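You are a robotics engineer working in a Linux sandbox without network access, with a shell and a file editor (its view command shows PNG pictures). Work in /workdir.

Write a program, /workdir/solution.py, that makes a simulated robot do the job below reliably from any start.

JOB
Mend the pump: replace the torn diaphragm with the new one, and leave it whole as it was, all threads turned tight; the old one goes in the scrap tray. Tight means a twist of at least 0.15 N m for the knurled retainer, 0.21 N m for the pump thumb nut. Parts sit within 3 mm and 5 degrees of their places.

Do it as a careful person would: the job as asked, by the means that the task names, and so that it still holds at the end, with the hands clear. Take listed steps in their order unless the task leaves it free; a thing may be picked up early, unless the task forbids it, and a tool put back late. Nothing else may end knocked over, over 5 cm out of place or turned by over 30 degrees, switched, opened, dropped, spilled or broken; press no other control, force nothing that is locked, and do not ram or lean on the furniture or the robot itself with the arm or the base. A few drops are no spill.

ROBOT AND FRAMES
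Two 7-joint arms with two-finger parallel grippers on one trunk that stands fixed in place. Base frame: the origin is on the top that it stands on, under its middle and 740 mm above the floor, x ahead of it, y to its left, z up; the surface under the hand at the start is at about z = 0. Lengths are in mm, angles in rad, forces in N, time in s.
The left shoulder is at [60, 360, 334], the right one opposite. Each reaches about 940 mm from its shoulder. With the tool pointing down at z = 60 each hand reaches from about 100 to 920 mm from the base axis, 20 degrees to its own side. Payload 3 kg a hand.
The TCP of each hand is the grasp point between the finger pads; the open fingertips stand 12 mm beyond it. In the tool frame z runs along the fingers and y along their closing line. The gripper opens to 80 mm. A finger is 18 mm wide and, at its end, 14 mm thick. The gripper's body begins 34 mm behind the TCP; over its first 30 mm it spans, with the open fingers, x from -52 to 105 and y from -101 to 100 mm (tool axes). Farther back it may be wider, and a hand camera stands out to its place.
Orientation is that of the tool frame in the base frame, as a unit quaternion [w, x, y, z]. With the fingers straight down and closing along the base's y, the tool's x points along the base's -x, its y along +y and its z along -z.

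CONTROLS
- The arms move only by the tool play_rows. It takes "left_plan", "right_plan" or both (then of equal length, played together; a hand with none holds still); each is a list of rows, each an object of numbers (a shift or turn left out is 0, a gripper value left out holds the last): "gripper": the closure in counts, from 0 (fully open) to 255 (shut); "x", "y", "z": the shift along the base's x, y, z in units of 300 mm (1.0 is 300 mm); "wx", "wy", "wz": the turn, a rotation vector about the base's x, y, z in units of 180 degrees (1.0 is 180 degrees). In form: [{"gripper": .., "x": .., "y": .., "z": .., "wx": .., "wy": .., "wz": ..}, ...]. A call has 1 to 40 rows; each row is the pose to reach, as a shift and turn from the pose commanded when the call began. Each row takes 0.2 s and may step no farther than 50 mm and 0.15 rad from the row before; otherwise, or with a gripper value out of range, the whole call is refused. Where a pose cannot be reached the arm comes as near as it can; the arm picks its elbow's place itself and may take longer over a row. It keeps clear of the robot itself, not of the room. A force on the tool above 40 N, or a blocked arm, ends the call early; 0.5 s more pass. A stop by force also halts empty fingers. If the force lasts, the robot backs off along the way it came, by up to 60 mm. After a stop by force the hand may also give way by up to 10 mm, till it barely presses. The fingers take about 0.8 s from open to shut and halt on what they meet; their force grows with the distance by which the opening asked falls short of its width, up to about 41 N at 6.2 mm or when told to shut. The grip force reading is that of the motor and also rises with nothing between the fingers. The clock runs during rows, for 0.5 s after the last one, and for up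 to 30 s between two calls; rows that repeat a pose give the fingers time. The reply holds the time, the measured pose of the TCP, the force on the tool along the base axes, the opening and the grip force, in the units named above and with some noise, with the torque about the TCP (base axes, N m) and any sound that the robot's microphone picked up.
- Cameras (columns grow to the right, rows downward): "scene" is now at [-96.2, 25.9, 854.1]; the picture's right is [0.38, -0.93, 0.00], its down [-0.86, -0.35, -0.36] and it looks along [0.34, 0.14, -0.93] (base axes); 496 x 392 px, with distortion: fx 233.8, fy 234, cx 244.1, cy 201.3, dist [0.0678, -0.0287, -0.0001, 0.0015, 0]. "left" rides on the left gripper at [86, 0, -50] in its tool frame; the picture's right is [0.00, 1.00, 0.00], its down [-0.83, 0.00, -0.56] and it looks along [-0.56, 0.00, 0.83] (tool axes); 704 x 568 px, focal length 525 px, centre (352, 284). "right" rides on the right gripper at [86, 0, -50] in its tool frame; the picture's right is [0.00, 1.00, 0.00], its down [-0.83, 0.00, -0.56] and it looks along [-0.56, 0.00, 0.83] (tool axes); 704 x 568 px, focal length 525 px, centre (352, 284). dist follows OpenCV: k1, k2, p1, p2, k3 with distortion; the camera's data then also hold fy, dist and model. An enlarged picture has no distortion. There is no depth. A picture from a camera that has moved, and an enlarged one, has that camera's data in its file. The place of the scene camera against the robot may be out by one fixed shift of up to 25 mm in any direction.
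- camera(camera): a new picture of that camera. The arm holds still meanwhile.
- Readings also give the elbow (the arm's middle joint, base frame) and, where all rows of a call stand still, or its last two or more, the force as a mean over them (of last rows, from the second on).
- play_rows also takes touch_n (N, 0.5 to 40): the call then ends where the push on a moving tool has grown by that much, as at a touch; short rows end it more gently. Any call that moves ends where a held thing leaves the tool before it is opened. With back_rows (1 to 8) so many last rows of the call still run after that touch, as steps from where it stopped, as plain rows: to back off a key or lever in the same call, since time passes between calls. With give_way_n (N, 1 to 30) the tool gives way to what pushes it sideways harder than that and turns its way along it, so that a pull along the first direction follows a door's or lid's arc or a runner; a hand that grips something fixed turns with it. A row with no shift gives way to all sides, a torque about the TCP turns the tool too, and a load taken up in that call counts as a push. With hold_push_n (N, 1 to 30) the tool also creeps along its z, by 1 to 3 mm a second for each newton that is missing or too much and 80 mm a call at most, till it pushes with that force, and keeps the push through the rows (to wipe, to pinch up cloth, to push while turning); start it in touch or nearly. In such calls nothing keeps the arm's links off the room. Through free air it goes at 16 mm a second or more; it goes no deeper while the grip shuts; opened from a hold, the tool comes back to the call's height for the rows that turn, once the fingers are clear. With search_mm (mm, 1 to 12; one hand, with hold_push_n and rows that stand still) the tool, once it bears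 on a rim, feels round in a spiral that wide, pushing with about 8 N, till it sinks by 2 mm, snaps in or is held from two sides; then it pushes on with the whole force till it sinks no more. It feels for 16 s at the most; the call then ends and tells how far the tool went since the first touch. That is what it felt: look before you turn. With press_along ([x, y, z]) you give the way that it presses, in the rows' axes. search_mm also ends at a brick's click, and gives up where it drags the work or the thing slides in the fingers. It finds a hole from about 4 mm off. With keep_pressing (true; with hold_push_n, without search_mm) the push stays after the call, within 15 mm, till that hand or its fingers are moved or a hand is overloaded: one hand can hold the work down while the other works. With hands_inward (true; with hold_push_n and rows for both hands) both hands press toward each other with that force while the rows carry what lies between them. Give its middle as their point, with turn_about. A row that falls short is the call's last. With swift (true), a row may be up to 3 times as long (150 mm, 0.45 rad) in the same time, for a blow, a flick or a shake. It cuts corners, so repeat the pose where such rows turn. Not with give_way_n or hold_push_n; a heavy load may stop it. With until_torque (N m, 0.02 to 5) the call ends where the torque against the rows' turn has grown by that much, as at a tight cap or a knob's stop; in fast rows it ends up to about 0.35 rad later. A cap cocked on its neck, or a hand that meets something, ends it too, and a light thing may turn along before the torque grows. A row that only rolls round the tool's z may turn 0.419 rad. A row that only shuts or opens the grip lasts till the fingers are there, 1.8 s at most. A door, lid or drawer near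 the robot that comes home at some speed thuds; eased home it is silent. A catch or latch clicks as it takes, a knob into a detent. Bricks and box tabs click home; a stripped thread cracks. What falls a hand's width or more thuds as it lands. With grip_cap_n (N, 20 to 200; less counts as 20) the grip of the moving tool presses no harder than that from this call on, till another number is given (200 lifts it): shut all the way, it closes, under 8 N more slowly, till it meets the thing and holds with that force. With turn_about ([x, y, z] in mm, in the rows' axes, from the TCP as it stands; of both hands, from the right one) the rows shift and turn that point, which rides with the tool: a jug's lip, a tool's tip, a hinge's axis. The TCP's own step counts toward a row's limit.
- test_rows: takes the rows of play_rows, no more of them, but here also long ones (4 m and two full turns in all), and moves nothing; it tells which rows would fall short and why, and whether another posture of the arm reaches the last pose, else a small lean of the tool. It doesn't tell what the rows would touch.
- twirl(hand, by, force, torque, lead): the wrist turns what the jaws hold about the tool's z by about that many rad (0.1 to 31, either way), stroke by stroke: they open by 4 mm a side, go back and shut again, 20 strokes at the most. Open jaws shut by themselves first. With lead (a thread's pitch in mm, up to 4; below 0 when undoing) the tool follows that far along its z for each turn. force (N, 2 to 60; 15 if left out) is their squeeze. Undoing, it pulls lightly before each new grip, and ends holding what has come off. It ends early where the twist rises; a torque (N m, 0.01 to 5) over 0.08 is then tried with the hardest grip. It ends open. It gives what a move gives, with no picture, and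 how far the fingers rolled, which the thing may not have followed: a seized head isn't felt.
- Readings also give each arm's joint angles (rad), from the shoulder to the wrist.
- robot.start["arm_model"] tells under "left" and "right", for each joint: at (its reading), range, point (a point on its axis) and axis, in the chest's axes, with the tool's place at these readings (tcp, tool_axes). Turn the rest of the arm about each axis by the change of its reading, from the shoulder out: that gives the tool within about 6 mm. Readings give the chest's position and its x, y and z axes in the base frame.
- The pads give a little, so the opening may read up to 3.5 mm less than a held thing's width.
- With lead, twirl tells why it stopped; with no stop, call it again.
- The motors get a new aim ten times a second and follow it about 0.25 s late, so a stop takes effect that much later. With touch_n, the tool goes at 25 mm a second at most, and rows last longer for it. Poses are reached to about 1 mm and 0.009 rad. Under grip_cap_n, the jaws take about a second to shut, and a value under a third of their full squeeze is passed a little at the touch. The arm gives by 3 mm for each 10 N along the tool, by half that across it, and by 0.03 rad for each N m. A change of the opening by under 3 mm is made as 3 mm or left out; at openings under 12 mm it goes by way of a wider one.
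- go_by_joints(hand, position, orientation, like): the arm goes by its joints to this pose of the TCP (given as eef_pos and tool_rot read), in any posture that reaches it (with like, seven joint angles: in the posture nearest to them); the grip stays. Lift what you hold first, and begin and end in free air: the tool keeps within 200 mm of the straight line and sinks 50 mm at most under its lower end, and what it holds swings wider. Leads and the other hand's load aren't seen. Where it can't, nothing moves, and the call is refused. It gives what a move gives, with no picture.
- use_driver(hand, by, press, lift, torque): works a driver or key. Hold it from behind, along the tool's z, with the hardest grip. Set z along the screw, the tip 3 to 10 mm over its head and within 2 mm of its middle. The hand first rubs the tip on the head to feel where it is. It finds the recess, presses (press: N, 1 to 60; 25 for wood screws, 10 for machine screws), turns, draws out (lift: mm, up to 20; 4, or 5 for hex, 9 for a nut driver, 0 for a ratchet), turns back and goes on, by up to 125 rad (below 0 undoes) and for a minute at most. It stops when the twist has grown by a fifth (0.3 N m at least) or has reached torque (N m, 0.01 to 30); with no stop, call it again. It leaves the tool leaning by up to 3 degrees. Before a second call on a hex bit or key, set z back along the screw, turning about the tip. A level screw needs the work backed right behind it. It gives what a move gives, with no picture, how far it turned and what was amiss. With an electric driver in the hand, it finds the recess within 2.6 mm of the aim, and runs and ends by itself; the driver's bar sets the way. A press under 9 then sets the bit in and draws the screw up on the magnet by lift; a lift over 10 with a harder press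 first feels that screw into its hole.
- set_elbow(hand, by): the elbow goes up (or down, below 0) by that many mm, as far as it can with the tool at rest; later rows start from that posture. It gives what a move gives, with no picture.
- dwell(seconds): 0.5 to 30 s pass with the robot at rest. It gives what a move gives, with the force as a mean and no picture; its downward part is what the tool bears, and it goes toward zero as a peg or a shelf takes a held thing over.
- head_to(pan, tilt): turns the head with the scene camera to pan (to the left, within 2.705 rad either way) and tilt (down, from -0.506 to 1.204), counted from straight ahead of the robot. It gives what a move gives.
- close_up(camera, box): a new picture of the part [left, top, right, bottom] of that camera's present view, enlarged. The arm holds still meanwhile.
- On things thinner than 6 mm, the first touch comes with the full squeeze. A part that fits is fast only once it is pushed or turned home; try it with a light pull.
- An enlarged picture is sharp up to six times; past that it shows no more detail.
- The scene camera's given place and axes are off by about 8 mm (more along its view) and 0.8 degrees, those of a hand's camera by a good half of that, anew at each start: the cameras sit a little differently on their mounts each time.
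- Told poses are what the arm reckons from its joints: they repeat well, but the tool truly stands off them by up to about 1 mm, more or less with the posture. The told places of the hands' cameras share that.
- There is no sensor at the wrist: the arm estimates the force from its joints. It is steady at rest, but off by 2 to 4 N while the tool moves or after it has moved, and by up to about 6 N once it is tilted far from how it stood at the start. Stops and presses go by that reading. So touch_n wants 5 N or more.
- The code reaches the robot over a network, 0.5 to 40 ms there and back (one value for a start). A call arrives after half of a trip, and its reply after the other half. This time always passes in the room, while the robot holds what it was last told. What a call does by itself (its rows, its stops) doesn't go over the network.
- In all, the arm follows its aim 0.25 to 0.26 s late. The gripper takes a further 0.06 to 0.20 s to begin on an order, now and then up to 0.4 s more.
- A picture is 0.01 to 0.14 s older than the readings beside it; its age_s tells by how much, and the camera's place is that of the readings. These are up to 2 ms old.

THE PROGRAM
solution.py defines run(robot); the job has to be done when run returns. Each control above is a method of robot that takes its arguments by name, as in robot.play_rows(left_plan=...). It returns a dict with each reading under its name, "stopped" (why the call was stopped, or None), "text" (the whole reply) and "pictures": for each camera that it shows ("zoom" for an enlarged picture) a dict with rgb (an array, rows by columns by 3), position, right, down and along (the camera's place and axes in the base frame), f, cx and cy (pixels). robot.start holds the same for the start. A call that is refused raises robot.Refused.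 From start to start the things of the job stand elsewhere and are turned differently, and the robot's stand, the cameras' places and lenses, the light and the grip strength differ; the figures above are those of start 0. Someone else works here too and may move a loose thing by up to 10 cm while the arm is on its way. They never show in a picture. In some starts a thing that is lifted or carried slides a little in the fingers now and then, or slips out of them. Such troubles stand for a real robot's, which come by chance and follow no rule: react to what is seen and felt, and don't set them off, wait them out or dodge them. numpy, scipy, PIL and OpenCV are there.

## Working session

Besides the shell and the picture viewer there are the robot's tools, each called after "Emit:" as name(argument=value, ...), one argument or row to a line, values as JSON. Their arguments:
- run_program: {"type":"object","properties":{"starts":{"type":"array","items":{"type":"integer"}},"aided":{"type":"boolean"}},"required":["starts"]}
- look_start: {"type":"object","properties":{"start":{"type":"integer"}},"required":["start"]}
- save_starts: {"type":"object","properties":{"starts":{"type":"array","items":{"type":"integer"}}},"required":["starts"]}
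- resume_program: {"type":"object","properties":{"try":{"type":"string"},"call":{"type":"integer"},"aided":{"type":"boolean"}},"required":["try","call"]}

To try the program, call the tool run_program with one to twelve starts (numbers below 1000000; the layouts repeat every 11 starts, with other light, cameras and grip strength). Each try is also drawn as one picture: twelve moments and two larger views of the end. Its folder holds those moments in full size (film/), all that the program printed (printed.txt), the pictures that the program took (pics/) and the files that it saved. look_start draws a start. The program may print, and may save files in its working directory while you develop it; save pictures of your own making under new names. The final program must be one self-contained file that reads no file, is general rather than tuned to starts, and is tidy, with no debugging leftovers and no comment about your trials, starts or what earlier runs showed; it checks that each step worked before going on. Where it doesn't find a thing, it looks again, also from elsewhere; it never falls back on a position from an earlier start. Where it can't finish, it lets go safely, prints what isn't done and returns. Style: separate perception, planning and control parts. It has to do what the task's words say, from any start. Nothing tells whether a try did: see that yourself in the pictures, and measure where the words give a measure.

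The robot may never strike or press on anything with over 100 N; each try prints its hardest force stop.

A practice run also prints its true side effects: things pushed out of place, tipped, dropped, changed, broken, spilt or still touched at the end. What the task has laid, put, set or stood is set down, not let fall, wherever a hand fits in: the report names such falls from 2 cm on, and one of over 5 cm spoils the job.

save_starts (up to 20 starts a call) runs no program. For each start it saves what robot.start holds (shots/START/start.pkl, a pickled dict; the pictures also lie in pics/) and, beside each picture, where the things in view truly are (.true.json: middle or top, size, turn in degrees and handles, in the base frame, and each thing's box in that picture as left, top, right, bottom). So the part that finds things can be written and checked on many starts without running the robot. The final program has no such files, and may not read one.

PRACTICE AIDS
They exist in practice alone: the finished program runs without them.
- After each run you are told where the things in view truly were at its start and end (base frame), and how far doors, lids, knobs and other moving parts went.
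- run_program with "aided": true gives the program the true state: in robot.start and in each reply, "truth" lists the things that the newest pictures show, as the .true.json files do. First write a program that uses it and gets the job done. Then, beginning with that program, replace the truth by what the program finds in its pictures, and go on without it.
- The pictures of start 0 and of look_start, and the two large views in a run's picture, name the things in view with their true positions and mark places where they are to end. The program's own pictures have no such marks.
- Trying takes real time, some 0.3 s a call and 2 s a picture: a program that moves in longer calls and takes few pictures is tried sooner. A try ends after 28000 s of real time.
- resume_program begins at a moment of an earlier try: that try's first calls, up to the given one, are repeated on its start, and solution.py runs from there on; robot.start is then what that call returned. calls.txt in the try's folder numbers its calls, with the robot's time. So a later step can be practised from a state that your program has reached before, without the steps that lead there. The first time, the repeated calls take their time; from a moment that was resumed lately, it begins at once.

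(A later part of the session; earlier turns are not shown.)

```bash
cd /workdir && cat src/f_job.py
```

```text
# --------------------------------------------------------------------------------------------
# The job
#
# The pump stands too near the left arm's base for a hand to work on it, so the right hand wheels
# it out first and puts it back at the end.  Only the left hand reaches the spares board.
# --------------------------------------------------------------------------------------------

def persist(action, recovery=None, attempts=8):
    """Do something; after trouble, set things right and do it again."""
    for attempt in range(attempts):
        try:
            if attempt and recovery:
                recovery()
            return action()
        except Trouble as trouble:
            print(f"Trouble: {trouble}.")
    raise Lost("that went wrong too often")


class Job:
    RESTS = {"left": level((330, 610), 380, -2.54), "right": level((400, -430), 330, np.pi)}
    SURVEYS = [level((470, -130), 400, np.pi), looking_at((300, -120), 490), looking_at((250, 170), 490)]
    PUMP_AREA, TRAY_AREA = level((180, 220), 0, -1.57), level((160, -110))
    BOARD_AREA, BOARD_LOOKOUT = level((200, 490), SPARE_HEIGHT), level((330, 610), 330, 0.79)
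    HUB, CROSSING = (225, 45), level((400, 250), 340, np.pi)
    HAND_OVER = ring(48, 4, 0, 25)

    def __init__(self, robot):
        self.left, self.right = Arm(robot, "left"), Arm(robot, "right")
        self.nuts = [make_nut(x) for x in (STUD_X, -STUD_X)]
        self.covers = self.nuts + make_plates() + [make_retainer()]
        self.torn = make_diaphragm("torn diaphragm", BROWN, self.nuts[0])
        self.spare = make_diaphragm("new diaphragm", GREY, self.nuts[0])
        self.pump, self.tray = Pump(self.covers + [self.torn]), make_tray()
        self.floor = Floor([], [])
        self.lying, self.obstacles, self.surveys = [], [], []
        self.home = self.home_view = None
        self.wheeled = False

    def steps(self):
        """What there is to do, in order."""
        def moving(verb, part, deliver):
            return f"{verb} the {part.name}", partial(self.transfer, self.right, part, deliver)

        return ([("bring the pump within reach", self.bring_out)]
                + [moving("take off", part, self.park) for part in self.covers]
                + [moving("scrap", self.torn, self.scrap), ("fetch the new diaphragm", self.fetch)]
                + [moving("fit", part, self.fit) for part in [self.spare] + self.covers[::-1]]
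                + [(f"check the twist of the {nut.name}", partial(self.retighten, nut))
                   for nut in self.nuts[::-1]]
                + [("put the pump back in its place", self.bring_home)])

    # Getting about and looking

    def things(self, besides=None):
        """What is known to stand on the table, without what is at a given pose."""
        return [thing for thing in [self.pump, self.tray] + self.lying + self.obstacles
                if besides is None or distance(place_of(thing.pose), place_of(besides)) > 15]

    def travel(self, arm, goal, then=(), tries=8):
        """Go to a pose from which the hand also reaches some further ones."""
        for route in plan_routes(self.floor, arm.path_through, arm.aim, goal)[:tries]:
            if arm.reaches(route + list(then)):
                arm.move(route)
                return arm.settle()
        raise Unreachable(f"the {arm.side} arm has no way to {np.round(goal[:3, 3])}")

    def approach(self, arm, poses, height=HOVER):
        """Go to hover over the first of some poses that is in reach; gives that pose."""
        for pose in poses[:24]:
            with suppress(Unreachable):
                self.travel(arm, hovering(pose, height), [pose], tries=8 if len(poses) == 1 else 3)
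                return pose
        raise Trouble(f"the {arm.side} arm does not reach {np.round(poses[0][:3, 3])}")

    def view_from(self, arm, pose):
        self.travel(arm, pose)
        return arm.look()

    def lookouts(self, arm, place):
        for pose in plan_lookouts(self.floor, place):
            with suppress(Unreachable):
                yield self.view_from(arm, pose)

    def find(self, arm, thing, guesses, radius, views=(), finder=seek):
        """Find a thing in some views, else in new ones; gives the view that shows it."""
        for view in chain(views, self.lookouts(arm, place_of(guesses[0]))):
            for guess in guesses:
                sighting = finder(view, thing, guess, radius)
                if sighting:
                    thing.pose = sighting.pose
                    return view
        raise Lost(f"the {thing.name} is nowhere to be seen")

    def expect(self, view, thing, radius=12.0):
        """Renew the pose of a thing that should be about where it was."""
        sighting = seek_near(view, thing, thing.pose, radius)
        if not sighting:
            raise Trouble(f"the {thing.name} is not as expected")
        thing.pose = sighting.pose

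    def measure(self, arm, thing, views):
        """Learn from several views just where a thing is, and how the camera sits."""
        sightings = list(filter(None, (seek_near(view, thing, thing.pose, 25) for view in views)))
        if len(sightings) >= 3:
            mount, error = arm.eye.mount, arm.eye.error
            pose = calibrate(sightings, thing, thing.pose[2, 3])
            if all(confirm(sighting.match.view, thing, pose) for sighting in sightings):
                thing.pose = pose
                return
            arm.eye.mount, arm.eye.error = mount, error
        raise Trouble(f"the views of the {thing.name} do not agree")

    def withdraw(self, arm):
        """Bring a hand up into free air; it keeps a part that it carries."""
        if not arm.held and arm.opening < 60:
            arm.release(arm.opening + PLAY + arm.SQUEEZE)
        if arm.folding:
            arm.move([at_height(arm.aim, max(arm.aim[2, 3], 45))], 5.0)
            if arm.folding == 1:
                arm.move([arm.pose_at(arm.FOLDED)], 35.0)
            arm.fold([share for share in (0.8, 0.6, 0.4, 0.2) if share < arm.folding] + [0.0])
        elif arm.aim[2, 3] < TRAVEL:
            arm.move([at_height(arm.aim, TRAVEL)], 15.0)

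    def rest(self, arm):
        self.withdraw(arm)
        if arm is self.left and arm.aim[1, 3] < self.CROSSING[1, 3]:
            self.travel(arm, self.CROSSING)
        self.travel(arm, self.RESTS[arm.side])

    # Moving the pump

    def map_floor(self):
        self.floor = Floor(self.surveys, [(self.pump.shape, self.home), (self.tray.shape, self.tray.pose)])

    def survey(self):
        arm = self.right
        self.surveys = [self.view_from(arm, pose) for pose in self.SURVEYS]
        arm.eye.learn_table(self.surveys)
        view = self.find(arm, self.pump, [self.PUMP_AREA], 160, self.surveys[:0:-1], first_sight)
        if not self.wheeled:
            self.home, self.home_view = self.pump.pose, view
        self.find(arm, self.tray, [self.TRAY_AREA], 120, self.surveys[1:])
        self.map_floor()

    def wheel(self, moves):
        arm, grip = self.right, self.pump.pose @ Pump.MOTOR_GRIP
        hub, over = level(self.HUB, TRAVEL, yaw_of(grip)), at_height(grip, TRAVEL - 10)
        self.travel(arm, hub)
        for _ in range(3):
            if arm.reaches([over, grip]):
                break
            arm.lower_elbow(60)
        arm.play([80.0])
        arm.move([over])
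        arm.descend(grip, 48)
        arm.grasp(Pump.MOTOR_WIDTH)
        self.wheeled = True
        wheel_pump(arm, self.pump, moves)
        arm.move([at_height(arm.aim, TRAVEL - 10), turned(hub, yaw_of(arm.aim) - yaw_of(hub))])

    def bring_out(self):
        def attempt():
            self.survey()
            moves = plan_way_out(self.floor, self.tray, self.pump.pose)
            if moves:
                self.wheel(moves)
            above = at_height(self.pump.pose, 230)
            self.measure(self.right, self.pump,
                         [self.view_from(self.right, turned(above, turn)) for turn in (1.2, 0, -1.2)])

        persist(partial(self.rest, self.left))
        persist(attempt, partial(self.withdraw, self.right))
        home = seek_near(self.home_view, self.pump, self.home, 20)
        tray = seek_near(self.surveys[1], self.tray, self.tray.pose, 20)
        self.home = home.pose if home else self.home
        self.tray.pose = tray.pose if tray else self.tray.pose
        self.map_floor()
        self.home_view, self.surveys = None, []

    def bring_home(self):
        def attempt():
            for tolerance in (2.0, 2.0, 5.0, 12.0):
                self.find(arm, pump, [pump.pose], 120, [self.view_from(arm, self.SURVEYS[-1])])
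                error = inverse(self.home) @ pump.pose
                if max(np.linalg.norm(place_of(error)), 100 * abs(yaw_of(error))) < tolerance:
                    return
                self.wheel(plan_way_back(pump.pose, self.home))
            raise Trouble("the pump is not back in its place")

        arm, pump = self.right, self.pump
        persist(attempt, partial(self.withdraw, arm), attempts=3)

    # Moving parts

    def transfer(self, arm, part, deliver):
        def attempt():
            if part in self.pump.parts:
                self.take_off(part)
            elif arm is self.left and distance(place_of(part.pose), arm.base) < 330:
                self.pick_up_close(arm, part)
            else:
                self.pick_up(arm, part)
            deliver(arm, part)

        persist(attempt, partial(self.recover, arm, part))

    def recover(self, arm, part):
        """End with empty fingers, knowing where the part, the pump and the tray are."""
        self.withdraw(arm)
        held = arm.held
        if held:
            self.park(arm, part)
        if arm is self.right:
            self.review_pump(part)
            if part is self.torn:
                self.find(arm, self.tray, [self.tray.pose], 120)
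        if not held and part not in self.pump.parts:
            self.locate(arm, part)

    def review_pump(self, part):
        """Find the pump anew, and see whether a part is on it."""
        arm, pump = self.right, self.pump
        view = self.view_from(arm, hovering(grip_on_pump(pump, part)))
        others = pump.without(part)
        sighting = best_of(seek_near(view, Pump(parts), pump.pose) for parts in (others, others + [part]))
        if not sighting:
            self.find(arm, pump, [pump.pose], 130)
            raise Trouble("the pump has been moved")
        pump.pose = sighting.pose
        if on_pump(view, pump, part, seated=False):
            self.drop_from_table(part)
            pump.assemble(others + [part])
        elif part in pump.parts:
            part.pose = at_height(pump.seat_of(part), 0)
            pump.assemble(others)

    def locate(self, arm, part):
        """Find a part that lies about somewhere near where it last was."""
        self.drop_from_table(part)
        alike = [place_of(other.pose) for other in self.lying if other.thread and part.thread]
        heights = (0, 16) if arm is self.right else (0, BOARD_TOP, SPARE_HEIGHT)
        self.find(arm, part, [at_height(part.pose, z) for z in heights], 130,
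                  finder=partial(seek, avoid=alike))
        place = place_of(part.pose)
        if place[1] < BASES["left"][1]:
            part.pose = at_height(part.pose, TRAY_FLOOR if self.tray.height_at(place)
                                  else max(thing.height_at(place) for thing in self.things()))
        self.lying.append(part)

    def drop_from_table(self, part):
        self.lying = [thing for thing in self.lying if thing is not part]

    def take_off(self, part):
        arm, pump = self.right, self.pump
        self.approach(arm, [grip_on_pump(pump, part)])
        arm.play([part.width + PLAY])
        view = arm.look()
        self.expect(view, pump)
        if not on_pump(view, pump, part, seated=False):
            raise Trouble(f"the {part.name} is not on the pump")
        arm.descend(grip_on_pump(pump, part))
        part.pose = pump.seat_of(part)
        if part.thread:
            Spanner(arm, part, part.pose).undo()
            part.pose = raised(arm.pose, -part.grip)
        else:
            arm.grasp(part.width)
        arm.take(part)
        pump.assemble(pump.without(part))
        self.withdraw(arm)

    def pick_up(self, arm, part):
        grip = self.approach(arm, plan_grips(self.floor, self.things(part.pose), arm.base, part))
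        grip = inverse(part.pose) @ grip
        arm.play([part.width + PLAY])
        self.expect(arm.look(), part)
        self.lift(arm, part, part.pose @ grip, 30)

    def pick_up_close(self, arm, part):
        entry = arm.pose_at(arm.STRETCHED)
        arm.play([80.0])
        self.travel(arm, entry)
        arm.fold((0.5, 1.0))
        views = [arm.look()]
        for pose in plan_close_grip(arm.base, part)[0]:
            arm.move([pose])
            views.append(arm.look())
        self.measure(arm, part, views)
        self.lift(arm, part, plan_close_grip(arm.base, part)[1], 18)

    def lift(self, arm, part, grip, gently):
        arm.descend(grip, gently)
        arm.grasp(part.width)
        arm.take(part)
        self.drop_from_table(part)
        self.withdraw(arm)

    def lay(self, arm, part, pose, resting):
        """Lower a part to where it rests at this height with the hand at this pose, and let go."""
        arm.move([raised(pose, 14)])
        if not arm.lower(pose[2, 3] - resting - 4):
            raise Trouble(f"nothing bears the {part.name}")
        early = arm.pose[2, 3] - pose[2, 3]
        if early > 11:
            self.obstacles.append(Thing("something", part.shape, part.colour, 0, pose @ arm.hold))
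            part.stand = None
            raise Trouble(f"something is in the way of the {part.name}")
        part.pose = level(place_of(arm.pose @ arm.hold), resting if early > -2.5 else 0,
                          yaw_of(arm.pose @ arm.hold))
        arm.release(part.width + PLAY)

    def park(self, arm, part):
        if part.stand in self.lying:
            spot = raised(part.stand.pose, part.stand.shape.top)
        else:
            stand, things = self.spare.stand, self.things()
            if stand in self.lying:
                things.append(Thing("hand-over", self.HAND_OVER, GREY, 0, stand.pose))
            spot = plan_spot(self.floor, things, part, self.HAND_OVER if part is stand else part.shape)
        if arm is self.left and arm.aim[1, 3] > self.CROSSING[1, 3]:
            self.travel(arm, self.CROSSING)
        poses = plan_layings(self.floor, self.things(spot), arm.base, part, spot, arm.hold)
        pose = self.approach(arm, poses)
        self.lay(arm, part, pose, spot[2, 3])
        self.lying.append(part)
        arm.move([raised(arm.aim, 25), hovering(pose)])
        self.expect(arm.look(), part)
        if arm is self.left:
            part.pose = turned(part.pose, yaw_of(spot) - yaw_of(part.pose))

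    def scrap(self, arm, part):
        poses = plan_scrapping(self.floor, self.things(self.tray.pose), arm.base, self.tray, arm.hold)
        pose = inverse(self.tray.pose) @ self.approach(arm, poses, 2 * HOVER)
        lookout = arm.aim
        self.expect(arm.look(), self.tray)
        pose = self.tray.pose @ pose
        arm.move([raised(pose, 50)])
        self.lay(arm, part, pose, TRAY_FLOOR)
        arm.move([raised(pose, 50), lookout])
        view = arm.look()
        self.expect(view, self.tray)
        self.expect(view, part, 25)
        if not self.tray.height_at(place_of(part.pose)):
            raise Trouble(f"the {part.name} is not in the tray")

    def fetch(self):
        arm = self.left
        persist(partial(self.rest, self.right))
        view = persist(partial(self.view_from, arm, self.BOARD_LOOKOUT))
        arm.eye.learn_table([view])
        self.find(arm, self.spare, [self.BOARD_AREA], 150, [view], first_sight)
        self.transfer(arm, self.spare, self.park)
        persist(partial(self.rest, arm))

    # Putting the pump together

    def fit(self, arm, part):
        pump, seat = self.pump, self.pump.seat_of(part)

        def entry(offset):
            return shifted(at_height(seat, part.pin), (*offset, 0)) @ inverse(arm.hold)

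        for offset in np.vstack([(0, 0), circle(1.4, corners=6)[[0, 3, 1, 4, 2, 5]]]):
            if tilt_of(arm.hold) > 0.1:
                raise Trouble(f"the {part.name} is held askew")
            self.travel(arm, raised(entry(offset), 14))
            if part.period:
                self.see_hold(arm)
            if Spanner(arm, part, seat).start(entry(offset)) if part.thread else slip_on(arm, entry(offset)):
                break
        else:
            raise Trouble(f"the {part.name} does not go on")
        if part.thread:
            arm.held = None
            pump.assemble(pump.parts + [part])
            Spanner(arm, part, seat).do_up()
        else:
            self.push_home(arm, part, seat)
            pump.assemble(pump.parts + [part])
        self.inspect(part)

    def see_hold(self, arm):
        hold = in_hand(arm.look(), arm.held, arm.hold)
        if hold is None or tilt_of(hold) > 0.1:
            raise Trouble(f"the {arm.held.name} has shifted in the fingers")
        arm.hold = hold

    def push_home(self, arm, part, seat):
        """Slide a part that is over its pins down to its seat, and let go."""
        arm.move([at_height(seat @ inverse(arm.hold), arm.aim[2, 3])])
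        for _ in range(3):
            goal = (seat @ inverse(arm.hold))[2, 3]
            if not arm.lower(goal - 5, touch=12.0):
                raise Trouble(f"nothing bears the {part.name}")
            if part.period:
                self.see_hold(arm)
            short = (arm.pose @ arm.hold)[2, 3] - seat[2, 3]
            if short < (2.0 if part.period else 8.0):
                part.pose = seat
                return arm.release(part.width + PLAY)
            arm.rub(0.8)
        raise Trouble(f"the {part.name} sticks on its way down")

    def inspect(self, part):
        arm = self.right
        arm.move([raised(arm.aim, 30), hovering(grip_on_pump(self.pump, part))])
        view = arm.look()
        self.expect(view, self.pump)
        if not on_pump(view, self.pump, part, seated=True):
            raise Trouble(f"the {part.name} does not sit in its place")

    def retighten(self, nut):
        def attempt():
            self.withdraw(arm)
            self.approach(arm, [grip_on_pump(pump, nut)])
            self.expect(arm.look(), pump)
            arm.descend(grip_on_pump(pump, nut))
            spanner = Spanner(arm, nut, pump.seat_of(nut))
            if not spanner.tighten():
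                spanner.do_up()
            self.inspect(nut)

        arm, pump = self.right, self.pump
        persist(attempt, partial(self.review_pump, nut), attempts=3)

    def finish(self):
        """Lay down what is still held, and bring both hands clear."""
        for arm in (self.left, self.right):
            with suppress(Trouble, Lost):
                self.withdraw(arm)
                if arm.held:
                    self.park(arm, arm.held)
            with suppress(Trouble, Lost):
                self.rest(arm)


def run(robot):
    job = Job(robot)
    steps = job.steps()
    for index, (_, step) in enumerate(steps):
        try:
            step()
        except Lost as reason:
            print(f"Giving up: {reason}.  Not done: {'; '.join(name for name, _ in steps[index:])}.")
            break
    else:
        print("The pump is mended.")
    job.finish()
```

```bash
cd /workdir && cat dev/wrap.py dev/build.py dev/off.py dev/ed.py
```

```text
# ---- development wrapper ----
import pickle as _pk, zlib as _z, base64 as _b, time as _time, traceback as _tb, builtins as _bi
_LOG=open('log.txt','w'); _T=[0.0]; _N=[0]; _TRUTH={}
def _log(*a): _LOG.write('%7.1f '%_T[0]+' '.join(map(str,a))+'\n'); _LOG.flush()
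def print(*a): _log('PRINT',*a)
def _ps(p): return 'None' if p is None else '[%.1f %.1f %.1f] y%.1f t%.1f'%(*p[:3,3],np.degrees(yaw_of(p)),np.degrees(tilt_of(p)))
class _Robot:
    def __init__(s,r): s.r=r; s.start=r.start; s.Refused=r.Refused
    def __getattr__(s,name):
        f=getattr(s.r,name)
        def g(**k):
            _N[0]+=1
            try: r=f(**k)
            except s.Refused as e: _log('   REFUSED',name,str(e)[:300]); raise
            _T[0]=r.get('t',_T[0])
            if r.get('truth'):
                for n in {t['name'] for t in r['truth']}: _TRUTH[n]=[t for t in r['truth'] if t['name']==n]
            h=k.get('hand') or k.get('camera') or ('left' if 'left_plan' in k else 'right')
            if name=='camera': _log('   #%d camera'%_N[0],h)
            elif name=='test_rows':
                if 'every row' not in r['text']: _log('   #%d test'%_N[0],r['text'][:170].replace('\n',' '))
            else:
                q=r[h+'_tool_rot']; P=frame(r[h+'_eef_pos'],Rotation.from_quat(np.roll(q,-1)).as_rotvec())@Arm.TOOL
                extra=[l[:160] for l in r['text'].split('\n') if not l.startswith(('left_','right_','chest','t:','head pan','stopped','stops so far')) and 'joints allow' not in l]
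                _log('   #%d'%_N[0],name[:4],h[0],len(k.get(h+'_plan',[])),''.join(o[0] for o in k if o in('touch_n','until_torque')),_ps(P),'F',r[h+'_ft_force'],'Tz',r[h+'_torque'][2],'w',r[h+'_opening'],
                     (r['stopped'] or '')[:90],extra or '',r[h+'_joint angles'] if len(k.get(h+'_plan',[0]*99))>12 and not k.get('touch_n') and _JQ else '')
            return r
        return g
_JQ=True
persist.__defaults__=(None,4)
_NAMES={'pump':'pump body','thumb nut':'pump thumb nut','retainer':'knurled retainer','scrap tray':'pump scrap'}
def _truth(thing):
    ts=_TRUTH.get(_NAMES.get(thing.name,thing.name),[]); out=[]
    for t in ts:
        c=np.array((t.get('centre') or t.get('top'))[:2],float); y=np.radians(t['yaw'])
        if thing.name=='pump': c-=45*heading(y)
        if thing.name=='pump head': c+=10*heading(y+np.pi/2)
        out.append((distance(c,place_of(thing.pose)),'TRUTH [%.1f %.1f %s] y%.0f t%s'%(*c,t.get('foot_top_z',[0])[0],t['yaw'],t.get('tilt'))))
    return min(out)[1] if out else ''
def _wrap(cls,name,after=None):
    f=getattr(cls,name)
    def g(s,*a,**k):
        if not after: _log(name,*[x.name for x in a if hasattr(x,'name')])
        r=f(s,*a,**k)
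        if after: after(s,a,r)
        return r
    setattr(cls,name,g)
for _n in('survey','wheel','recover','review_pump','locate','take_off','pick_up','pick_up_close','park','scrap','fit','push_home','inspect','retighten','finish'): _wrap(Job,_n)
for _n in('find','expect','measure'): _wrap(Job,_n,lambda s,a,r,n=_n:_log(' '+n,a[1].name,_ps(a[1].pose),_truth(a[1]),np.round(a[0].eye.mount[:3,3],1) if n!='expect' else ''))
_wrap(Job,'see_hold',lambda s,a,r:_log(' hold',_ps(a[0].hold),'->',_ps(a[0].pose@a[0].hold),_truth(a[0].held)))
_wrap(Arm,'take',lambda s,a,r:_log(' took',_ps(s.hold)))
for _n in('undo','start','do_up','tighten'): _wrap(Spanner,_n,lambda s,a,r,n=_n:_log(' '+n,r,'turns %.2f'%s.thread.turns))
_seek_near=seek_near
def seek_near(view,thing,guess,radius=12.0):
    s=_seek_near(view,thing,guess,radius); _log('   seek_near',thing.name,'None' if not s else _ps(s.pose)+' sup %.2f n %d'%(s.support,s.match.expected)); return s
class _Pickler(_pk.Pickler):
    def persistent_id(s,o):
        if isinstance(o,_Robot): return 'robot'
        if isinstance(o,type) and globals().get(o.__name__) is o: return o.__name__
def _save(job,i):
    import io; f=io.BytesIO(); m=job.floor.map; job.floor.map=np.clip(m,-120,120).round().astype(np.int8); _Pickler(f).dump(job); job.floor.map=m
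    open('ck%02d_%d.bin'%(i,_N[0]),'wb').write(_z.compress(f.getvalue()))
def _load(robot,blob):
    import io
    class U(_pk.Unpickler):
        def persistent_load(s,p): return robot if p=='robot' else globals()[p]
    job=U(io.BytesIO(_z.decompress(_b.b64decode(blob)))).load(); job.floor.map=job.floor.map.astype(np.float32); return job
def run(robot):
    robot=_Robot(robot)
    if _RESUME: job=_load(robot,_RESUME[2]); _N[0]=_RESUME[1]
    else: job=Job(robot)
    steps=job.steps()
    try:
        for i,(name,step) in enumerate(steps):
            if _RESUME and i<_RESUME[0] or i in _SKIP: continue
            if i>=_UNTIL: break
            _log('STEP',i,name,'cpu %.0f'%_time.process_time())
            if i: _save(job,i)
            step()
        else: print('The pump is mended.')
        _EXTRA(job)
    except Lost as e: print('Giving up at',i,name,e)
    except Exception: print(_tb.format_exc()); return
    if _UNTIL>50: job.finish()
    _log('END cpu %.0f'%_time.process_time())
def _EXTRA(job): pass
# build.py final | dev [until=N] [resume=runs/X/ckNN_C.bin] [extra=file] [skip=1,2]
import sys,glob,base64,re
src=''.join(open(f).read() for f in sorted(glob.glob('/workdir/src/*.py')))
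if sys.argv[1]=='dev':
    o=dict(a.split('=') for a in sys.argv[2:]); res=None
    if 'resume' in o:
        i,c=re.search(r'ck(\d+)_(\d+)',o['resume']).groups(); res=(int(i),int(c),base64.b64encode(open(o['resume'],'rb').read()).decode()); print('resume step',i,'call',c)
    src+=open('/workdir/dev/wrap.py').read()+'_UNTIL=%s\n_SKIP=[%s]\n_RESUME=%r\n'%(o.get('until',99),o.get('skip',''),res)
    if 'extra' in o: src+=open(o['extra']).read()
open('/workdir/solution.py','w').write(src); compile(src,'s','exec'); print(len(src),'bytes')
import pickle, glob, sys, json, time, os
for f in ('a_geom','b_parts','c_percept','d_plan'):
    if os.path.exists('/workdir/src/%s.py'%f): exec(open('/workdir/src/%s.py'%f).read())
np.set_printoptions(suppress=True,precision=2,linewidth=200)
CAM=np.eye(4); CAM[:3,:3]=np.c_[[0,-1,0],[-0.8277,0,0.5611],[-0.5611,0,-0.8277]]; CAM[:3,3]=[86,0,50]
def load(f,eye,opening=80):
    p,r=pickle.load(open(f,'rb')) if f.endswith('.pkl') else (dict(json.load(open(f[:-4]+'.json')),rgb=cv2.imread(f)[:,:,::-1]),{})
    told=np.eye(4); told[:3,:3]=np.c_[p['right'],p['down'],p['along']]; told[:3,3]=p['position']
    h=told@inverse(CAM); h=frame(h[:3,3],turn_between(np.eye(4),h))
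    v=View(p,eye,h,opening); v.truth={t['name']:t for t in r.get('truth',[])}; return v
def tp(t): return level(t['centre'],t['foot_top_z'][0],np.radians(t['yaw']))
def draw(v,shape,pose,m=None,scale=1,crop=None):
    im=np.ascontiguousarray(v.rgb[:,:,::-1]).astype(np.uint8); im[v.open==0]//=2
    im=cv2.resize(im,None,fx=scale,fy=scale,interpolation=cv2.INTER_CUBIC)
    px=v.project(carry(pose,shape.points[v.visible(shape,pose,shape.points)]))
    for p in px: cv2.circle(im,tuple(((p+.5)*scale*16-8).astype(int).tolist()),18,(0,0,255),-1,cv2.LINE_AA,4)
    if m is not None and len(m.points):
        ok=np.abs(m.errors(pose,v.eye.mount))<max(1,.25*v.pixels_per_mm(carry(pose,(0,0,shape.top))))
        for p in v.project(carry(pose,m.points[ok])): cv2.circle(im,tuple(((p+.5)*scale*16-8).astype(int).tolist()),20,(0,255,0),-1,cv2.LINE_AA,4)
    return np.ascontiguousarray(im[::-1,::-1])
def sheet(ims,cols,out='/tmp/a.png',sc=1):
    ims=[cv2.resize(i,None,fx=sc,fy=sc,interpolation=cv2.INTER_AREA) for i in ims]
    h=max(i.shape[0] for i in ims); w=max(i.shape[1] for i in ims); W=np.zeros((h*((len(ims)+cols-1)//cols),w*cols,3),np.uint8)
    for k,i in enumerate(ims): W[k//cols*h:k//cols*h+i.shape[0],k%cols*w:k%cols*w+i.shape[1]]=i
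    cv2.imwrite(out,W)
def ps(p): return 'None' if p is None else '%s yaw %.2f rp %s'%(p[:3,3],np.degrees(yaw_of(p)),np.degrees(p[2,:2]))
def ss(s): return 'None' if s is None else ps(s.pose)+' sup %.2f n %d'%(s.support,s.match.expected)
def kit():
    nuts=[make_nut(44),make_nut(-44)]; plates=make_plates(); ret=make_retainer(); torn=make_diaphragm('torn',BROWN,nuts[0]); new=make_diaphragm('new',GREY,nuts[0])
    return nuts,plates,ret,torn,new,Pump(nuts+plates+[ret,torn]),make_tray()
def edit(p,*pairs):
    p='/workdir/'+p; s=open(p).read()
    for a,b in pairs:
        assert s.count(a)>=1,(p,a)
        s=s.replace(a,b)
    open(p,'w').write(s)
def between(p,a,b,new):
    p='/workdir/'+p; s=open(p).read(); i=s.index(a); j=s.index(b,i) if b else len(s); open(p,'w').write(s[:i]+new+s[j:])
```

```bash
cd /workdir && sed -n '/STEP 9/,$p' runs/025_start12/log.txt | cut -c1-330 | head -60; cat dev/e22.py | head -60
```

```text
  521.8 STEP 9 fetch the new diaphragm cpu 26
  522.8    #227 play r 2  [194.7 -90.3 184.9] y-116.1 t6.9 F [-0.2, -0.2, -0.6] Tz 0.02 w 64.4   
  526.6    #229 play r 16  [400.0 -430.7 329.9] y179.8 t0.4 F [-1.0, 0.2, -0.9] Tz -0.07 w 64.4   [-0.108, -0.634, -0.091, 2.672, -0.056, 1.105, -0.154]
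  531.5    #231 play l 21  [330.2 610.0 334.7] y60.5 t0.3 F [-0.1, -0.7, 1.0] Tz 0.05 w 79.9   [-0.007, -0.714, -0.66, 2.588, -0.45, 1.192, -2.445]
  532.8    #232 play l 4  [330.6 610.2 330.3] y45.2 t0.3 F [-0.6, -1.1, 1.3] Tz 0.19 w 79.9   
  532.8    #233 camera left
  532.8    seek_near new diaphragm [166.1 495.4 20.0] y0.0 t0.0 sup 0.45 n 142
  532.8    seek_near new diaphragm [159.7 490.7 20.0] y0.0 t0.0 sup 0.71 n 142
  532.8    seek_near new diaphragm [163.3 491.2 20.0] y0.0 t0.0 sup 0.66 n 142
  532.8    seek_near new diaphragm [160.6 491.6 20.0] y0.0 t0.0 sup 0.82 n 142
  532.8    seek_near new diaphragm [162.2 491.8 20.0] y0.0 t0.0 sup 0.82 n 142
  532.8  find new diaphragm [161.1 491.1 20.0] y0.0 t0.0 TRUTH [160.0 484.0 20.0] y-108 t0 [ 0.   0.2 -3.3]
  532.8 pick_up_close new diaphragm
  534.2    #234 play l 1  [330.6 610.2 330.2] y45.2 t0.3 F [-0.5, -1.2, 1.3] Tz 0.19 w 79.9   
  534.2    #235 test left hand would fall short: row 7, 8, 9, 10 (row 7: joint 2, 7 at its end (1 is at the shoulder); short by 4.0 mm and 1.606 rad; another posture of the arm reaches the la
  534.2    #236 test left hand would fall short: row 8, 9, 10, 11 (row 8: joint 2, 7 at its end (1 is at the shoulder); short by 4.0 mm and 1.606 rad; another posture of the arm reaches the l
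  534.2    #237 test left hand would fall short: row 8, 9 (row 8: joint 2, 7 at its end (1 is at the shoulder); short by 8.0 mm and 1.693 rad; another posture of the arm reaches the last pose
  534.2    #238 test left hand would fall short: row 7, 8 (row 7: joint 2, 7 at its end (1 is at the shoulder); short by 8.0 mm and 1.693 rad; another posture of the arm reaches the last pose
  534.2    #239 test left hand would fall short: row 12, 13, 14, 15, 16, 17, 18, 19 (row 12: the arm would meet the robot's body; short by 12.0 mm and 0.105 rad; another posture of the arm re
  534.2    #240 test left hand would fall short: row 14, 15, 16, 17, 18, 19, 20, 21 (row 14: the arm would meet the robot's body; short by 12.0 mm and 0.105 rad; another posture of the arm re
  534.2    #241 test left hand would fall short: row 10, 11, 12, 13, 14, 15, 16, 17, 18, 19 (row 10: the arm would meet the robot's body; short by 28.0 mm and 0.279 rad; another posture of th
  534.2    #242 test left hand would fall short: row 8, 9, 14, 15, 16, 17, 18, 19, 20 (row 8: joint 1 at its end (1 is at the shoulder); short by 33.0 mm and 0.14 rad; another posture of the 
  534.2 PRINT Trouble: the left arm has no way to [297. 658. 190.].
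  534.2 recover new diaphragm
  534.2 locate new diaphragm
  539.3    #244 play l 21  [216.3 501.6 353.1] y168.0 t31.0 F [1.7, -0.5, -0.2] Tz 0.12 w 79.9   [-0.602, -0.869, 0.154, 2.737, -0.239, 1.677, -0.712]
  540.6    #245 play l 4  [204.4 490.8 355.1] y180.0 t34.1 F [1.1, 0.4, -1.1] Tz 0.13 w 79.9   
  540.6    #246 camera left
  540.6    seek_near new diaphragm [155.6 483.4 0.0] y0.0 t0.0 sup 0.60 n 115
  540.6  find new diaphragm [155.6 483.4 0.0] y0.0 t0.0 TRUTH [160.0 484.0 20.0] y-108 t0 [ 0.   0.2 -3.3]
  540.6 pick_up_close new diaphragm
  541.5    #247 play l 1  [204.4 490.8 355.1] y180.0 t34.1 F [1.2, 0.4, -1.1] Tz 0.14 w 79.9   
  545.7    #249 play l 18  [296.8 658.2 190.2] y-128.6 t0.1 F [-1.2, -1.0, -0.7] Tz 0.13 w 79.9   [-0.929, -0.251, 0.031, 2.77, 0.009, 0.623, -0.009]
  548.2    #250 go_b l 0  [305.2 718.9 159.3] y-42.2 t26.0 F [1.2, -0.3, 0.0] Tz 0.0 w 79.9   [-1.045, -0.023, 0.222, 2.698, 1.368, 0.112, 0.241]
  550.7    #251 go_b l 0  [226.0 565.3 96.6] y49.7 t1.5 F [1.0, 0.6, -0.4] Tz 0.04 w 79.9   [-1.459, 0.202, 0.714, 2.63, 2.71, -0.382, 0.515]
  550.7    #252 camera left
  552.3    #253 play l 5  [189.6 528.0 74.9] y75.1 t5.4 F [1.2, 0.8, -0.6] Tz 0.03 w 79.9   
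  552.3    #254 camera left
  554.5    #255 play l 8  [189.6 527.0 74.7] y29.2 t5.2 F [-0.1, -0.5, 1.0] Tz 0.08 w 79.9   
  554.5    #256 camera left
  556.0    #257 play l 5  [164.8 496.1 52.3] y52.0 t10.7 F [0.1, 0.6, 0.7] Tz 0.05 w 79.9   
  556.0    #258 camera left
  556.0    seek_near new diaphragm None
  556.0    seek_near new diaphragm None
  556.0    seek_near new diaphragm None
  556.0    seek_near new diaphragm None
  556.0 PRINT Trouble: the views of the new diaphragm do not agree.
  556.0 recover new diaphragm
  557.3    #259 play l 2  [164.9 496.1 52.3] y52.0 t10.7 F [0.1, 0.6, 0.7] Tz 0.06 w 79.9   
  559.2    #260 play l 7  [225.9 566.3 96.2] y49.6 t1.4 F [0.1, -1.6, -0.8] Tz -0.06 w 79.9   
  560.5    #261 go_b l 0  [239.3 663.5 111.0] y14.4 t17.0 F [0.0, -0.5, -0.6] Tz -0.06 w 79.9   [-1.421, 0.113, 0.651, 2.67, 2.108, -0.187, 0.473]
  562.0    #262 go_b l 0  [282.7 713.2 143.6] y-23.1 t25.2 F [-1.0, -1.8, -1.8] Tz -0.07 w 79.9   [-1.395, 0.021, 0.583, 2.686, 1.63, 0.019, 0.3]
  563.4    #263 go_b l 0  [323.2 712.4 171.5] y-61.1 t24.3 F [1.0, 0.5, 0.4] Tz 0.04 w 79.9   [-1.089, -0.07, 0.246, 2.714, 1.07, 0.223, 0.213]
  564.9    #264 go_b l 0  [330.0 682.8 184.7] y-96.6 t15.3 F [0.0, 0.1, -0.4] Tz -0.03 w 79.9   [-1.011, -0.161, 0.14, 2.742, 0.539, 0.422, 0.105]
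  566.3    #265 go_b l 0  [297.0 658.5 189.7] y-128.3 t0.3 F [2.0, -0.7, -1.0] Tz 0.05 w 79.9   [-0.878, -0.251, -0.023, 2.772, -0.009, 0.614, 0.009]
  566.3 locate new diaphragm
  570.6    #267 play l 18  [198.0 483.4 355.7] y179.8 t34.1 F [-0.1, 0.7, 0.3] Tz 0.17 w 79.9   [-0.583, -0.864, 0.122, 2.723, -0.197, 1.799, -0.525]
  570.6    #268 camera left
  570.6    seek_near new diaphragm [157.5 481.8 0.0] y0.0 t0.0 sup 0.58 n 101
  570.6  find new diaphragm [157.5 481.8 0.0] y0.0 t0.0 TRUTH [160.0 484.0 20.0] y-108 t0 [ 0.   0.2 -3.3]
KNOWN={}
class Abort(Exception): pass
def see(robot,cam,name):
    r=snap(robot,cam,name)
    for t in r.get('truth',[]): KNOWN[t['name']]=t
    return r
def mv(a,p,R=None,ok=False,**kw):
    r=a.move(p,R,**kw)
    if r['stopped'] or 'heard' in r['text'] or 'sound' in r['text']: brief(r,a.hand)
    if not ok and (r['stopped'] or 'out of reach' in r['text']): raise Abort()
    return r
def gj(a,q):
    r=goj(a,q); print('goj',np.round(q,2),r['t'],r[a.hand+'_joint angles'],r[a.hand+'_eef_pos'],r['stopped'])
    if r['stopped']: raise Abort()
def disc(): return np.array(KNOWN['new diaphragm']['centre'][:2])
def run(robot):
    try: run2(robot)
    except Abort: print('ABORT')
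def run2(robot):
    for t in robot.start.get('truth',[]): KNOWN[t['name']]=t
    L=Arm(robot,'left'); L.kin=Kin(robot.start,'left'); a=Arm(robot,'right'); B=np.array([60,360.])
    mv(L,[330,610,380],down(0.6))
    for n,c in (('A',(250,170)),('B',(400,-130))):
        p,R=look_pose([*c,0],490,0,0.595); mv(a,p,R); see(robot,'right','survey'+n)
    t=KNOWN['chamber plate']; c=np.array(t['centre'][:2]); th=np.radians(t['yaw']); u=np.array([np.cos(th),np.sin(th)])
    g=c+125*u
    if g[0]<100:
        mv(a,[200,60,260],down(th+np.pi)); mv(a,[160,80,175])
        for k in range(3):
            r=robot.set_elbow(hand='right',by=-60); print('elbow',r['t'],r['right_elbow'],r['right_joint angles'],r['text'][-200:])
            txt=robot.test_rows(right_plan=a.rows([*g,175],a.R,step=30))['text']; print('TEST',txt[:300])
            if 'every row' in txt: break
    mv(a,[200,60,260] if g[0]>100 else a.p,down(th+np.pi)); mv(a,[*g,175],ok=True); see(robot,'right','motor')
    print('TEST motor',robot.test_rows(right_plan=a.rows([*g,38],a.R,step=30))['text'][:600])
    mv(a,[200,60,230]); mv(a,[350,-100,330],down(1.0))
    if g[0]<100: r=robot.set_elbow(hand='right',by=200); print('elbow',r['t'],r['right_elbow'],r['right_joint angles'],r['text'][-200:])
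    mv(a,[400,-430,330],down(0))
    mv(L,[330,610,330],down(-0.9)); mv(L,[330,610,330],down(-2.35)); see(robot,'left','board')
    d=disc(); az=np.arctan2(*(d-B)[::-1]); rd=np.hypot(*(d-B)); tilt=np.clip((230-rd)/400,0,0.2)
    def pose(az,r,z,yaw,tilt=0):
        e=np.array([np.cos(az),np.sin(az)])
        return np.r_[B+r*e,z],Rot.from_rotvec(tilt*np.array([-e[1],e[0],0])).as_matrix()@down(az+yaw)
    mv(L,[330,610,330],down(-0.9)); mv(L,*pose(0.9,380,330,0)); mv(L,*pose(0.9,380,190,0))
    N=np.array([-0.9,-0.25,0,2.77,0,0.62,0]); F=np.array([-1.45,0.2,0.7,2.63,2.72,-0.38,0.5])
    [gj(L,N+(F-N)*t) for t in (0.5,1)]; see(robot,'left','l0')
    for k,dy in enumerate((0.4,-0.4)):
        mv(L,*pose(az,rd+55,75,np.pi+dy,tilt/2)); see(robot,'left','l%d'%(k+1))
    mv(L,*pose(az,rd+15,52,np.pi,tilt)); see(robot,'left','l3')
    mv(L,*pose(az,rd,30,np.pi,tilt),step=10); grip(L,40); see(robot,'left','lgrip'); mv(L,*pose(az,rd,43,np.pi,tilt),step=5); brief(L.r,'left')
    mv(L,*pose(0.9,260,85,np.pi)); see(robot,'left','lup')
    [gj(L,N+(F-N)*t) for t in (0.8,0.6,0.4,0.2,0)]; mv(L,*pose(0.9,380,330,0)); mv(L,[400,250,340],down(0)); mv(L,[340,-120,330],down(-1.57)); mv(L,[340,-120,30],down(-1.57,-tilt)); see(robot,'left','ldown'); mv(L,[340,-120,15],step=5); brief(L.r,'left')
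    grip(L,70); mv(L,[340,-120,100]); see(robot,'left','lput'); mv(L,[340,-120,340],down(-1.57)); mv(L,[400,250,340],down(0)); mv(L,[330,610,380],down(0.6))
    mv(a,[340,-130,330],down(1.6)); zt=12.1
    for k,spot in enumerate([(470,-135),(360,-130),(480,-135),(360,-130),(470,-135)]):
        d=disc()
        if d[1]>-40 or d[1]<-170 or d[0]<300: raise Abort()
        mv(a,[*d,100]); see(robot,'right','h%d'%k)
        if np.hypot(*(disc()-d))>2: print('MOVED before look',d,disc())
        d=disc()
        mv(a,[*d,25]); mv(a,[*d,zt+0.5],step=5)
```

```bash
cd /workdir && for s in 11; do sed -n '/STEP 7/,/STEP 9/p' runs/025_start$s/log.txt | cut -c1-250 | grep -v "seek_near" | tail -n +28 | head -90; done
```

```text
  460.0    #188 play r 13  [248.7 147.7 99.8] y-38.9 t0.1 F [-0.3, -4.8, 7.5] Tz 0.1 w 25.8   [-1.042, -0.574, 2.286, 2.206, 0.724, 0.67, -1.74]
  464.0    #189 play r 13  [248.5 147.9 99.4] y-38.9 t0.1 F [-1.8, -2.3, 3.1] Tz 0.07 w 26.1   [-1.038, -0.579, 2.281, 2.204, 0.73, 0.672, -1.742]
  467.9    #190 play r 13  [248.4 147.9 99.4] y-39.0 t0.1 F [-1.8, 0.9, 0.0] Tz 0.12 w 26.1   [-1.031, -0.583, 2.276, 2.204, 0.738, 0.675, -1.745]
  471.7    #191 play r 13  [248.5 147.9 99.8] y-38.8 t0.1 F [-2.9, -0.5, 0.2] Tz 0.11 w 26.4   [-1.025, -0.585, 2.269, 2.204, 0.738, 0.675, -1.749]
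  472.4    #192 play r 1  [248.5 147.9 99.8] y-38.8 t0.3 F [-1.9, 2.3, -7.4] Tz 0.13 w 26.4   
  476.4    #193 play r 13  [248.4 147.9 99.7] y-38.9 t0.1 F [-2.9, -1.8, 2.3] Tz 0.1 w 26.4   [-1.026, -0.585, 2.269, 2.204, 0.744, 0.677, -1.751]
  477.1    #194 play r 1  [248.4 147.9 99.8] y-38.8 t0.1 F [-2.0, 0.5, -6.4] Tz 0.12 w 26.4   
  481.0    #195 play r 13  [248.3 147.9 99.8] y-38.9 t0.1 F [-3.3, 0.8, 0.8] Tz 0.29 w 26.4   [-1.025, -0.586, 2.267, 2.204, 0.742, 0.679, -1.749]
  481.8    #196 play r 1  [248.3 147.9 99.8] y-39.0 t0.1 F [-3.2, 0.7, -6.5] Tz 0.29 w 26.4   
  486.1    #197 play r 13  [248.7 148.2 99.7] y-39.0 t0.3 F [1.4, -1.1, 1.6] Tz 0.04 w 26.4   [-1.026, -0.588, 2.267, 2.201, 0.745, 0.686, -1.752]
  486.9    #198 play r 1  [248.8 147.9 102.2] y-39.2 t0.3 F [2.0, 0.3, -1.4] Tz 0.03 w 26.4   
  486.9  undo None turns 0.00
  486.9  took [0.0 0.0 -13.0] y0.0 t0.0
  488.8    #199 play r 7  [249.1 147.9 184.4] y-39.2 t0.3 F [1.1, 2.3, 0.4] Tz 0.06 w 26.4   
  488.8 park retainer
  494.5    #201 play r 20  [376.5 -70.1 93.1] y-107.2 t0.2 F [0.4, 2.6, 3.0] Tz 0.05 w 26.4   [-1.314, -0.326, 2.169, 2.592, 0.661, 0.449, -1.0]
  496.1    #202 play r 5  [376.0 -69.9 26.8] y-107.2 t0.2 F [-1.0, 2.4, 1.8] Tz 0.23 w 26.4   
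  498.6    #203 play r 9 t [375.8 -69.2 12.7] y-107.2 t0.2 F [0.8, 1.0, 2.7] Tz 0.06 w 26.4 stopped in row 9 (right hand): the force on the tool changed by as much as was asked; the   
  499.3    #204 play r 1  [375.9 -69.2 12.7] y-107.2 t0.0 F [-0.7, -0.2, 8.6] Tz 0.1 w 26.4   
  500.4    #205 play r 2  [375.1 -70.1 12.6] y-107.2 t0.0 F [-0.1, 0.0, 2.3] Tz 0.13 w 40.2 stopped in row 2 (right hand): the force on the tool passed its limit at 40 N (the reading  
  500.4 PRINT Trouble: the right arm did not get there: stopped in row 2 (right hand): the force on the tool passed its limit at 40 N (the readings are from after the stop); the commanded pose is now the measured one.
  500.4 recover retainer
  501.6    #206 play r 2  [375.2 -70.2 12.6] y-107.2 t0.0 F [-0.6, -0.7, 3.3] Tz 0.13 w 62.4   
  504.7    #207 play r 13  [375.4 -70.3 184.7] y-107.2 t0.2 F [0.8, 0.0, 0.7] Tz 0.13 w 62.4   [-0.459, -0.283, 1.246, 2.606, 0.438, 0.677, -0.843]
  504.7 review_pump retainer
  508.5    #209 play r 16  [249.9 147.8 179.0] y-39.5 t0.3 F [-0.2, 0.6, 1.6] Tz 0.14 w 62.4   [-0.925, -0.382, 2.129, 2.22, 0.468, 0.77, -1.564]
  508.5    #210 camera right
  508.5 locate retainer
  514.0    #212 play r 21  [372.4 -9.9 350.1] y-141.6 t25.0 F [-0.7, 2.7, 0.2] Tz 0.29 w 62.4   [-1.035, -0.087, 1.819, 1.946, 0.124, 1.607, 0.072]
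  516.1    #213 play r 8  [419.5 -69.4 355.7] y179.8 t34.0 F [-1.9, 2.5, 2.4] Tz 0.39 w 62.4   
  516.1    #214 camera right
  516.1  find retainer [375.1 -71.6 0.0] y-107.2 t0.0 TRUTH [375.0 -72.0 0.0] y-66 t0 [-1.1  0.8  0.3]
  516.1 pick_up retainer
  521.1    #216 play r 21  [375.0 -72.0 149.1] y-107.4 t0.1 F [1.2, -0.1, 4.1] Tz 0.08 w 62.4   [-0.648, -0.056, 1.407, 2.639, 0.11, 0.515, -0.604]
  522.5    #217 play r 4  [375.1 -72.1 92.5] y-107.4 t0.0 F [1.1, 1.7, 0.9] Tz 0.29 w 62.4   
  523.6    #218 play r 1  [375.2 -72.2 93.6] y-107.4 t0.0 F [1.1, 1.0, 0.1] Tz 0.23 w 40.2   
  523.6    #219 camera right
  523.6  expect retainer [375.2 -70.3 0.0] y-107.2 t0.0 TRUTH [375.0 -72.0 0.0] y-66 t0 
  525.1    #220 play r 4  [374.8 -70.6 43.2] y-107.4 t0.0 F [1.0, 1.0, 1.3] Tz 0.18 w 40.2   
  528.8    #221 play r 16 t [375.3 -70.2 13.0] y-107.4 t0.0 F [-0.2, 2.1, 2.9] Tz 0.23 w 40.2   
  530.0    #222 play r 1  [375.2 -70.2 13.1] y-107.4 t0.0 F [-0.2, 1.9, 3.4] Tz 0.2 w 26.1   
  530.0  took [0.1 0.0 -13.1] y0.0 t0.0
  533.1    #223 play r 13  [375.4 -70.2 185.3] y-107.4 t0.2 F [-0.6, 1.5, -1.8] Tz 0.13 w 26.1   [-0.414, -0.255, 1.197, 2.609, 0.393, 0.667, -0.808]
  533.1 park retainer
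  536.1    #225 play r 6  [376.3 -70.0 93.2] y-107.4 t0.2 F [1.2, 2.1, 0.2] Tz 0.19 w 26.1   
  537.6    #226 play r 5  [375.9 -69.9 27.3] y-107.4 t0.0 F [1.0, 0.4, 1.0] Tz 0.2 w 26.1   
  540.0    #227 play r 9 t [376.1 -70.0 13.0] y-107.4 t0.0 F [0.1, -0.2, 3.0] Tz 0.15 w 26.1 stopped in row 9 (right hand): the force on the tool changed by as much as was asked; the   
  540.7    #228 play r 1  [376.1 -70.0 13.0] y-107.4 t0.1 F [-0.8, -1.2, 8.4] Tz 0.16 w 26.1   
  541.9    #229 play r 2  [376.1 -70.0 12.9] y-107.4 t0.0 F [0.8, -0.2, 1.8] Tz 0.13 w 40.2   
  543.6    #230 play r 6  [375.9 -69.9 93.1] y-107.4 t0.0 F [2.3, 2.5, -0.8] Tz 0.1 w 40.2   
  543.6    #231 camera right
  543.6  expect retainer [375.3 -70.1 0.0] y-107.4 t0.0 TRUTH [375.0 -71.0 0.0] y-67 t0 
  543.6 STEP 8 scrap the torn diaphragm cpu 29
  543.6 take_off torn diaphragm
  547.8    #233 play r 17  [249.4 147.9 164.9] y-46.8 t0.0 F [1.4, 3.6, 1.4] Tz 0.18 w 40.2   [-0.97, -0.403, 2.18, 2.224, 0.497, 0.742, -1.456]
  548.8    #234 play r 1  [249.3 147.9 164.8] y-46.8 t0.0 F [1.4, 3.7, 1.4] Tz 0.17 w 64.2   
  548.8    #235 camera right
  548.8  expect pump [249.2 148.2 0.0] y-82.3 t0.0 TRUTH [249.7 146.6 0.0] y-82 t0 
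  550.5    #236 play r 4  [249.3 148.2 115.5] y-46.8 t0.1 F [1.0, 0.3, -0.2] Tz 0.16 w 64.2   
  554.0    #237 play r 15 t [249.3 148.6 85.0] y-46.8 t0.0 F [1.1, 0.2, 2.5] Tz 0.19 w 64.2   
  554.9    #238 play r 1  [249.1 148.5 85.0] y-46.8 t0.0 F [0.5, -0.4, 2.1] Tz 0.15 w 50.1   
  554.9  took [0.2 0.0 -7.0] y0.0 t0.0
  557.1    #239 play r 8  [249.3 147.8 184.9] y-46.8 t0.0 F [1.1, 1.6, -1.5] Tz 0.07 w 50.1   
  557.1 scrap torn diaphragm
  560.0    #241 play r 11  [168.7 -52.1 176.4] y-109.3 t0.2 F [0.0, 2.3, 1.2] Tz 0.22 w 50.1   
  560.0    #242 camera right
  560.0  expect scrap tray [162.4 -59.9 -0.0] y-30.1 t0.0 TRUTH [162.0 -61.0 0] y-120 tNone 
  562.3    #243 play r 7  [166.2 -49.1 66.0] y-109.3 t0.1 F [0.6, 2.8, 0.6] Tz 0.33 w 50.1   
  563.5    #244 play r 3  [166.1 -49.1 30.0] y-109.3 t0.1 F [1.0, 0.8, 3.1] Tz 0.12 w 50.1   
  565.8    #245 play r 11 t [166.7 -49.0 16.3] y-109.3 t0.1 F [-0.5, 1.7, 2.1] Tz 0.09 w 50.1 stopped in row 9 (right hand): the force on the tool changed by as much as was asked; the   
  566.5    #246 play r 1  [166.6 -49.0 16.2] y-109.3 t0.1 F [-1.5, 1.3, 9.7] Tz 0.1 w 50.1   
  567.7    #247 play r 2  [166.6 -49.0 16.2] y-109.3 t0.1 F [0.2, 1.1, 1.4] Tz 0.06 w 64.2   
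  570.3    #248 play r 10  [168.7 -51.7 176.6] y-109.3 t0.0 F [-0.1, 1.6, -0.2] Tz 0.02 w 64.2   
  570.3    #249 camera right
  570.3  expect scrap tray [160.7 -60.1 0.0] y-30.0 t0.0 TRUTH [161.0 -60.0 0] y-120 tNone 
  570.3  expect torn diaphragm [165.8 -49.7 4.0] y-109.3 t0.0 TRUTH [166.0 -50.0 4.0] y-144 t0 
  570.3 STEP 9 fetch the new diaphragm cpu 29
```

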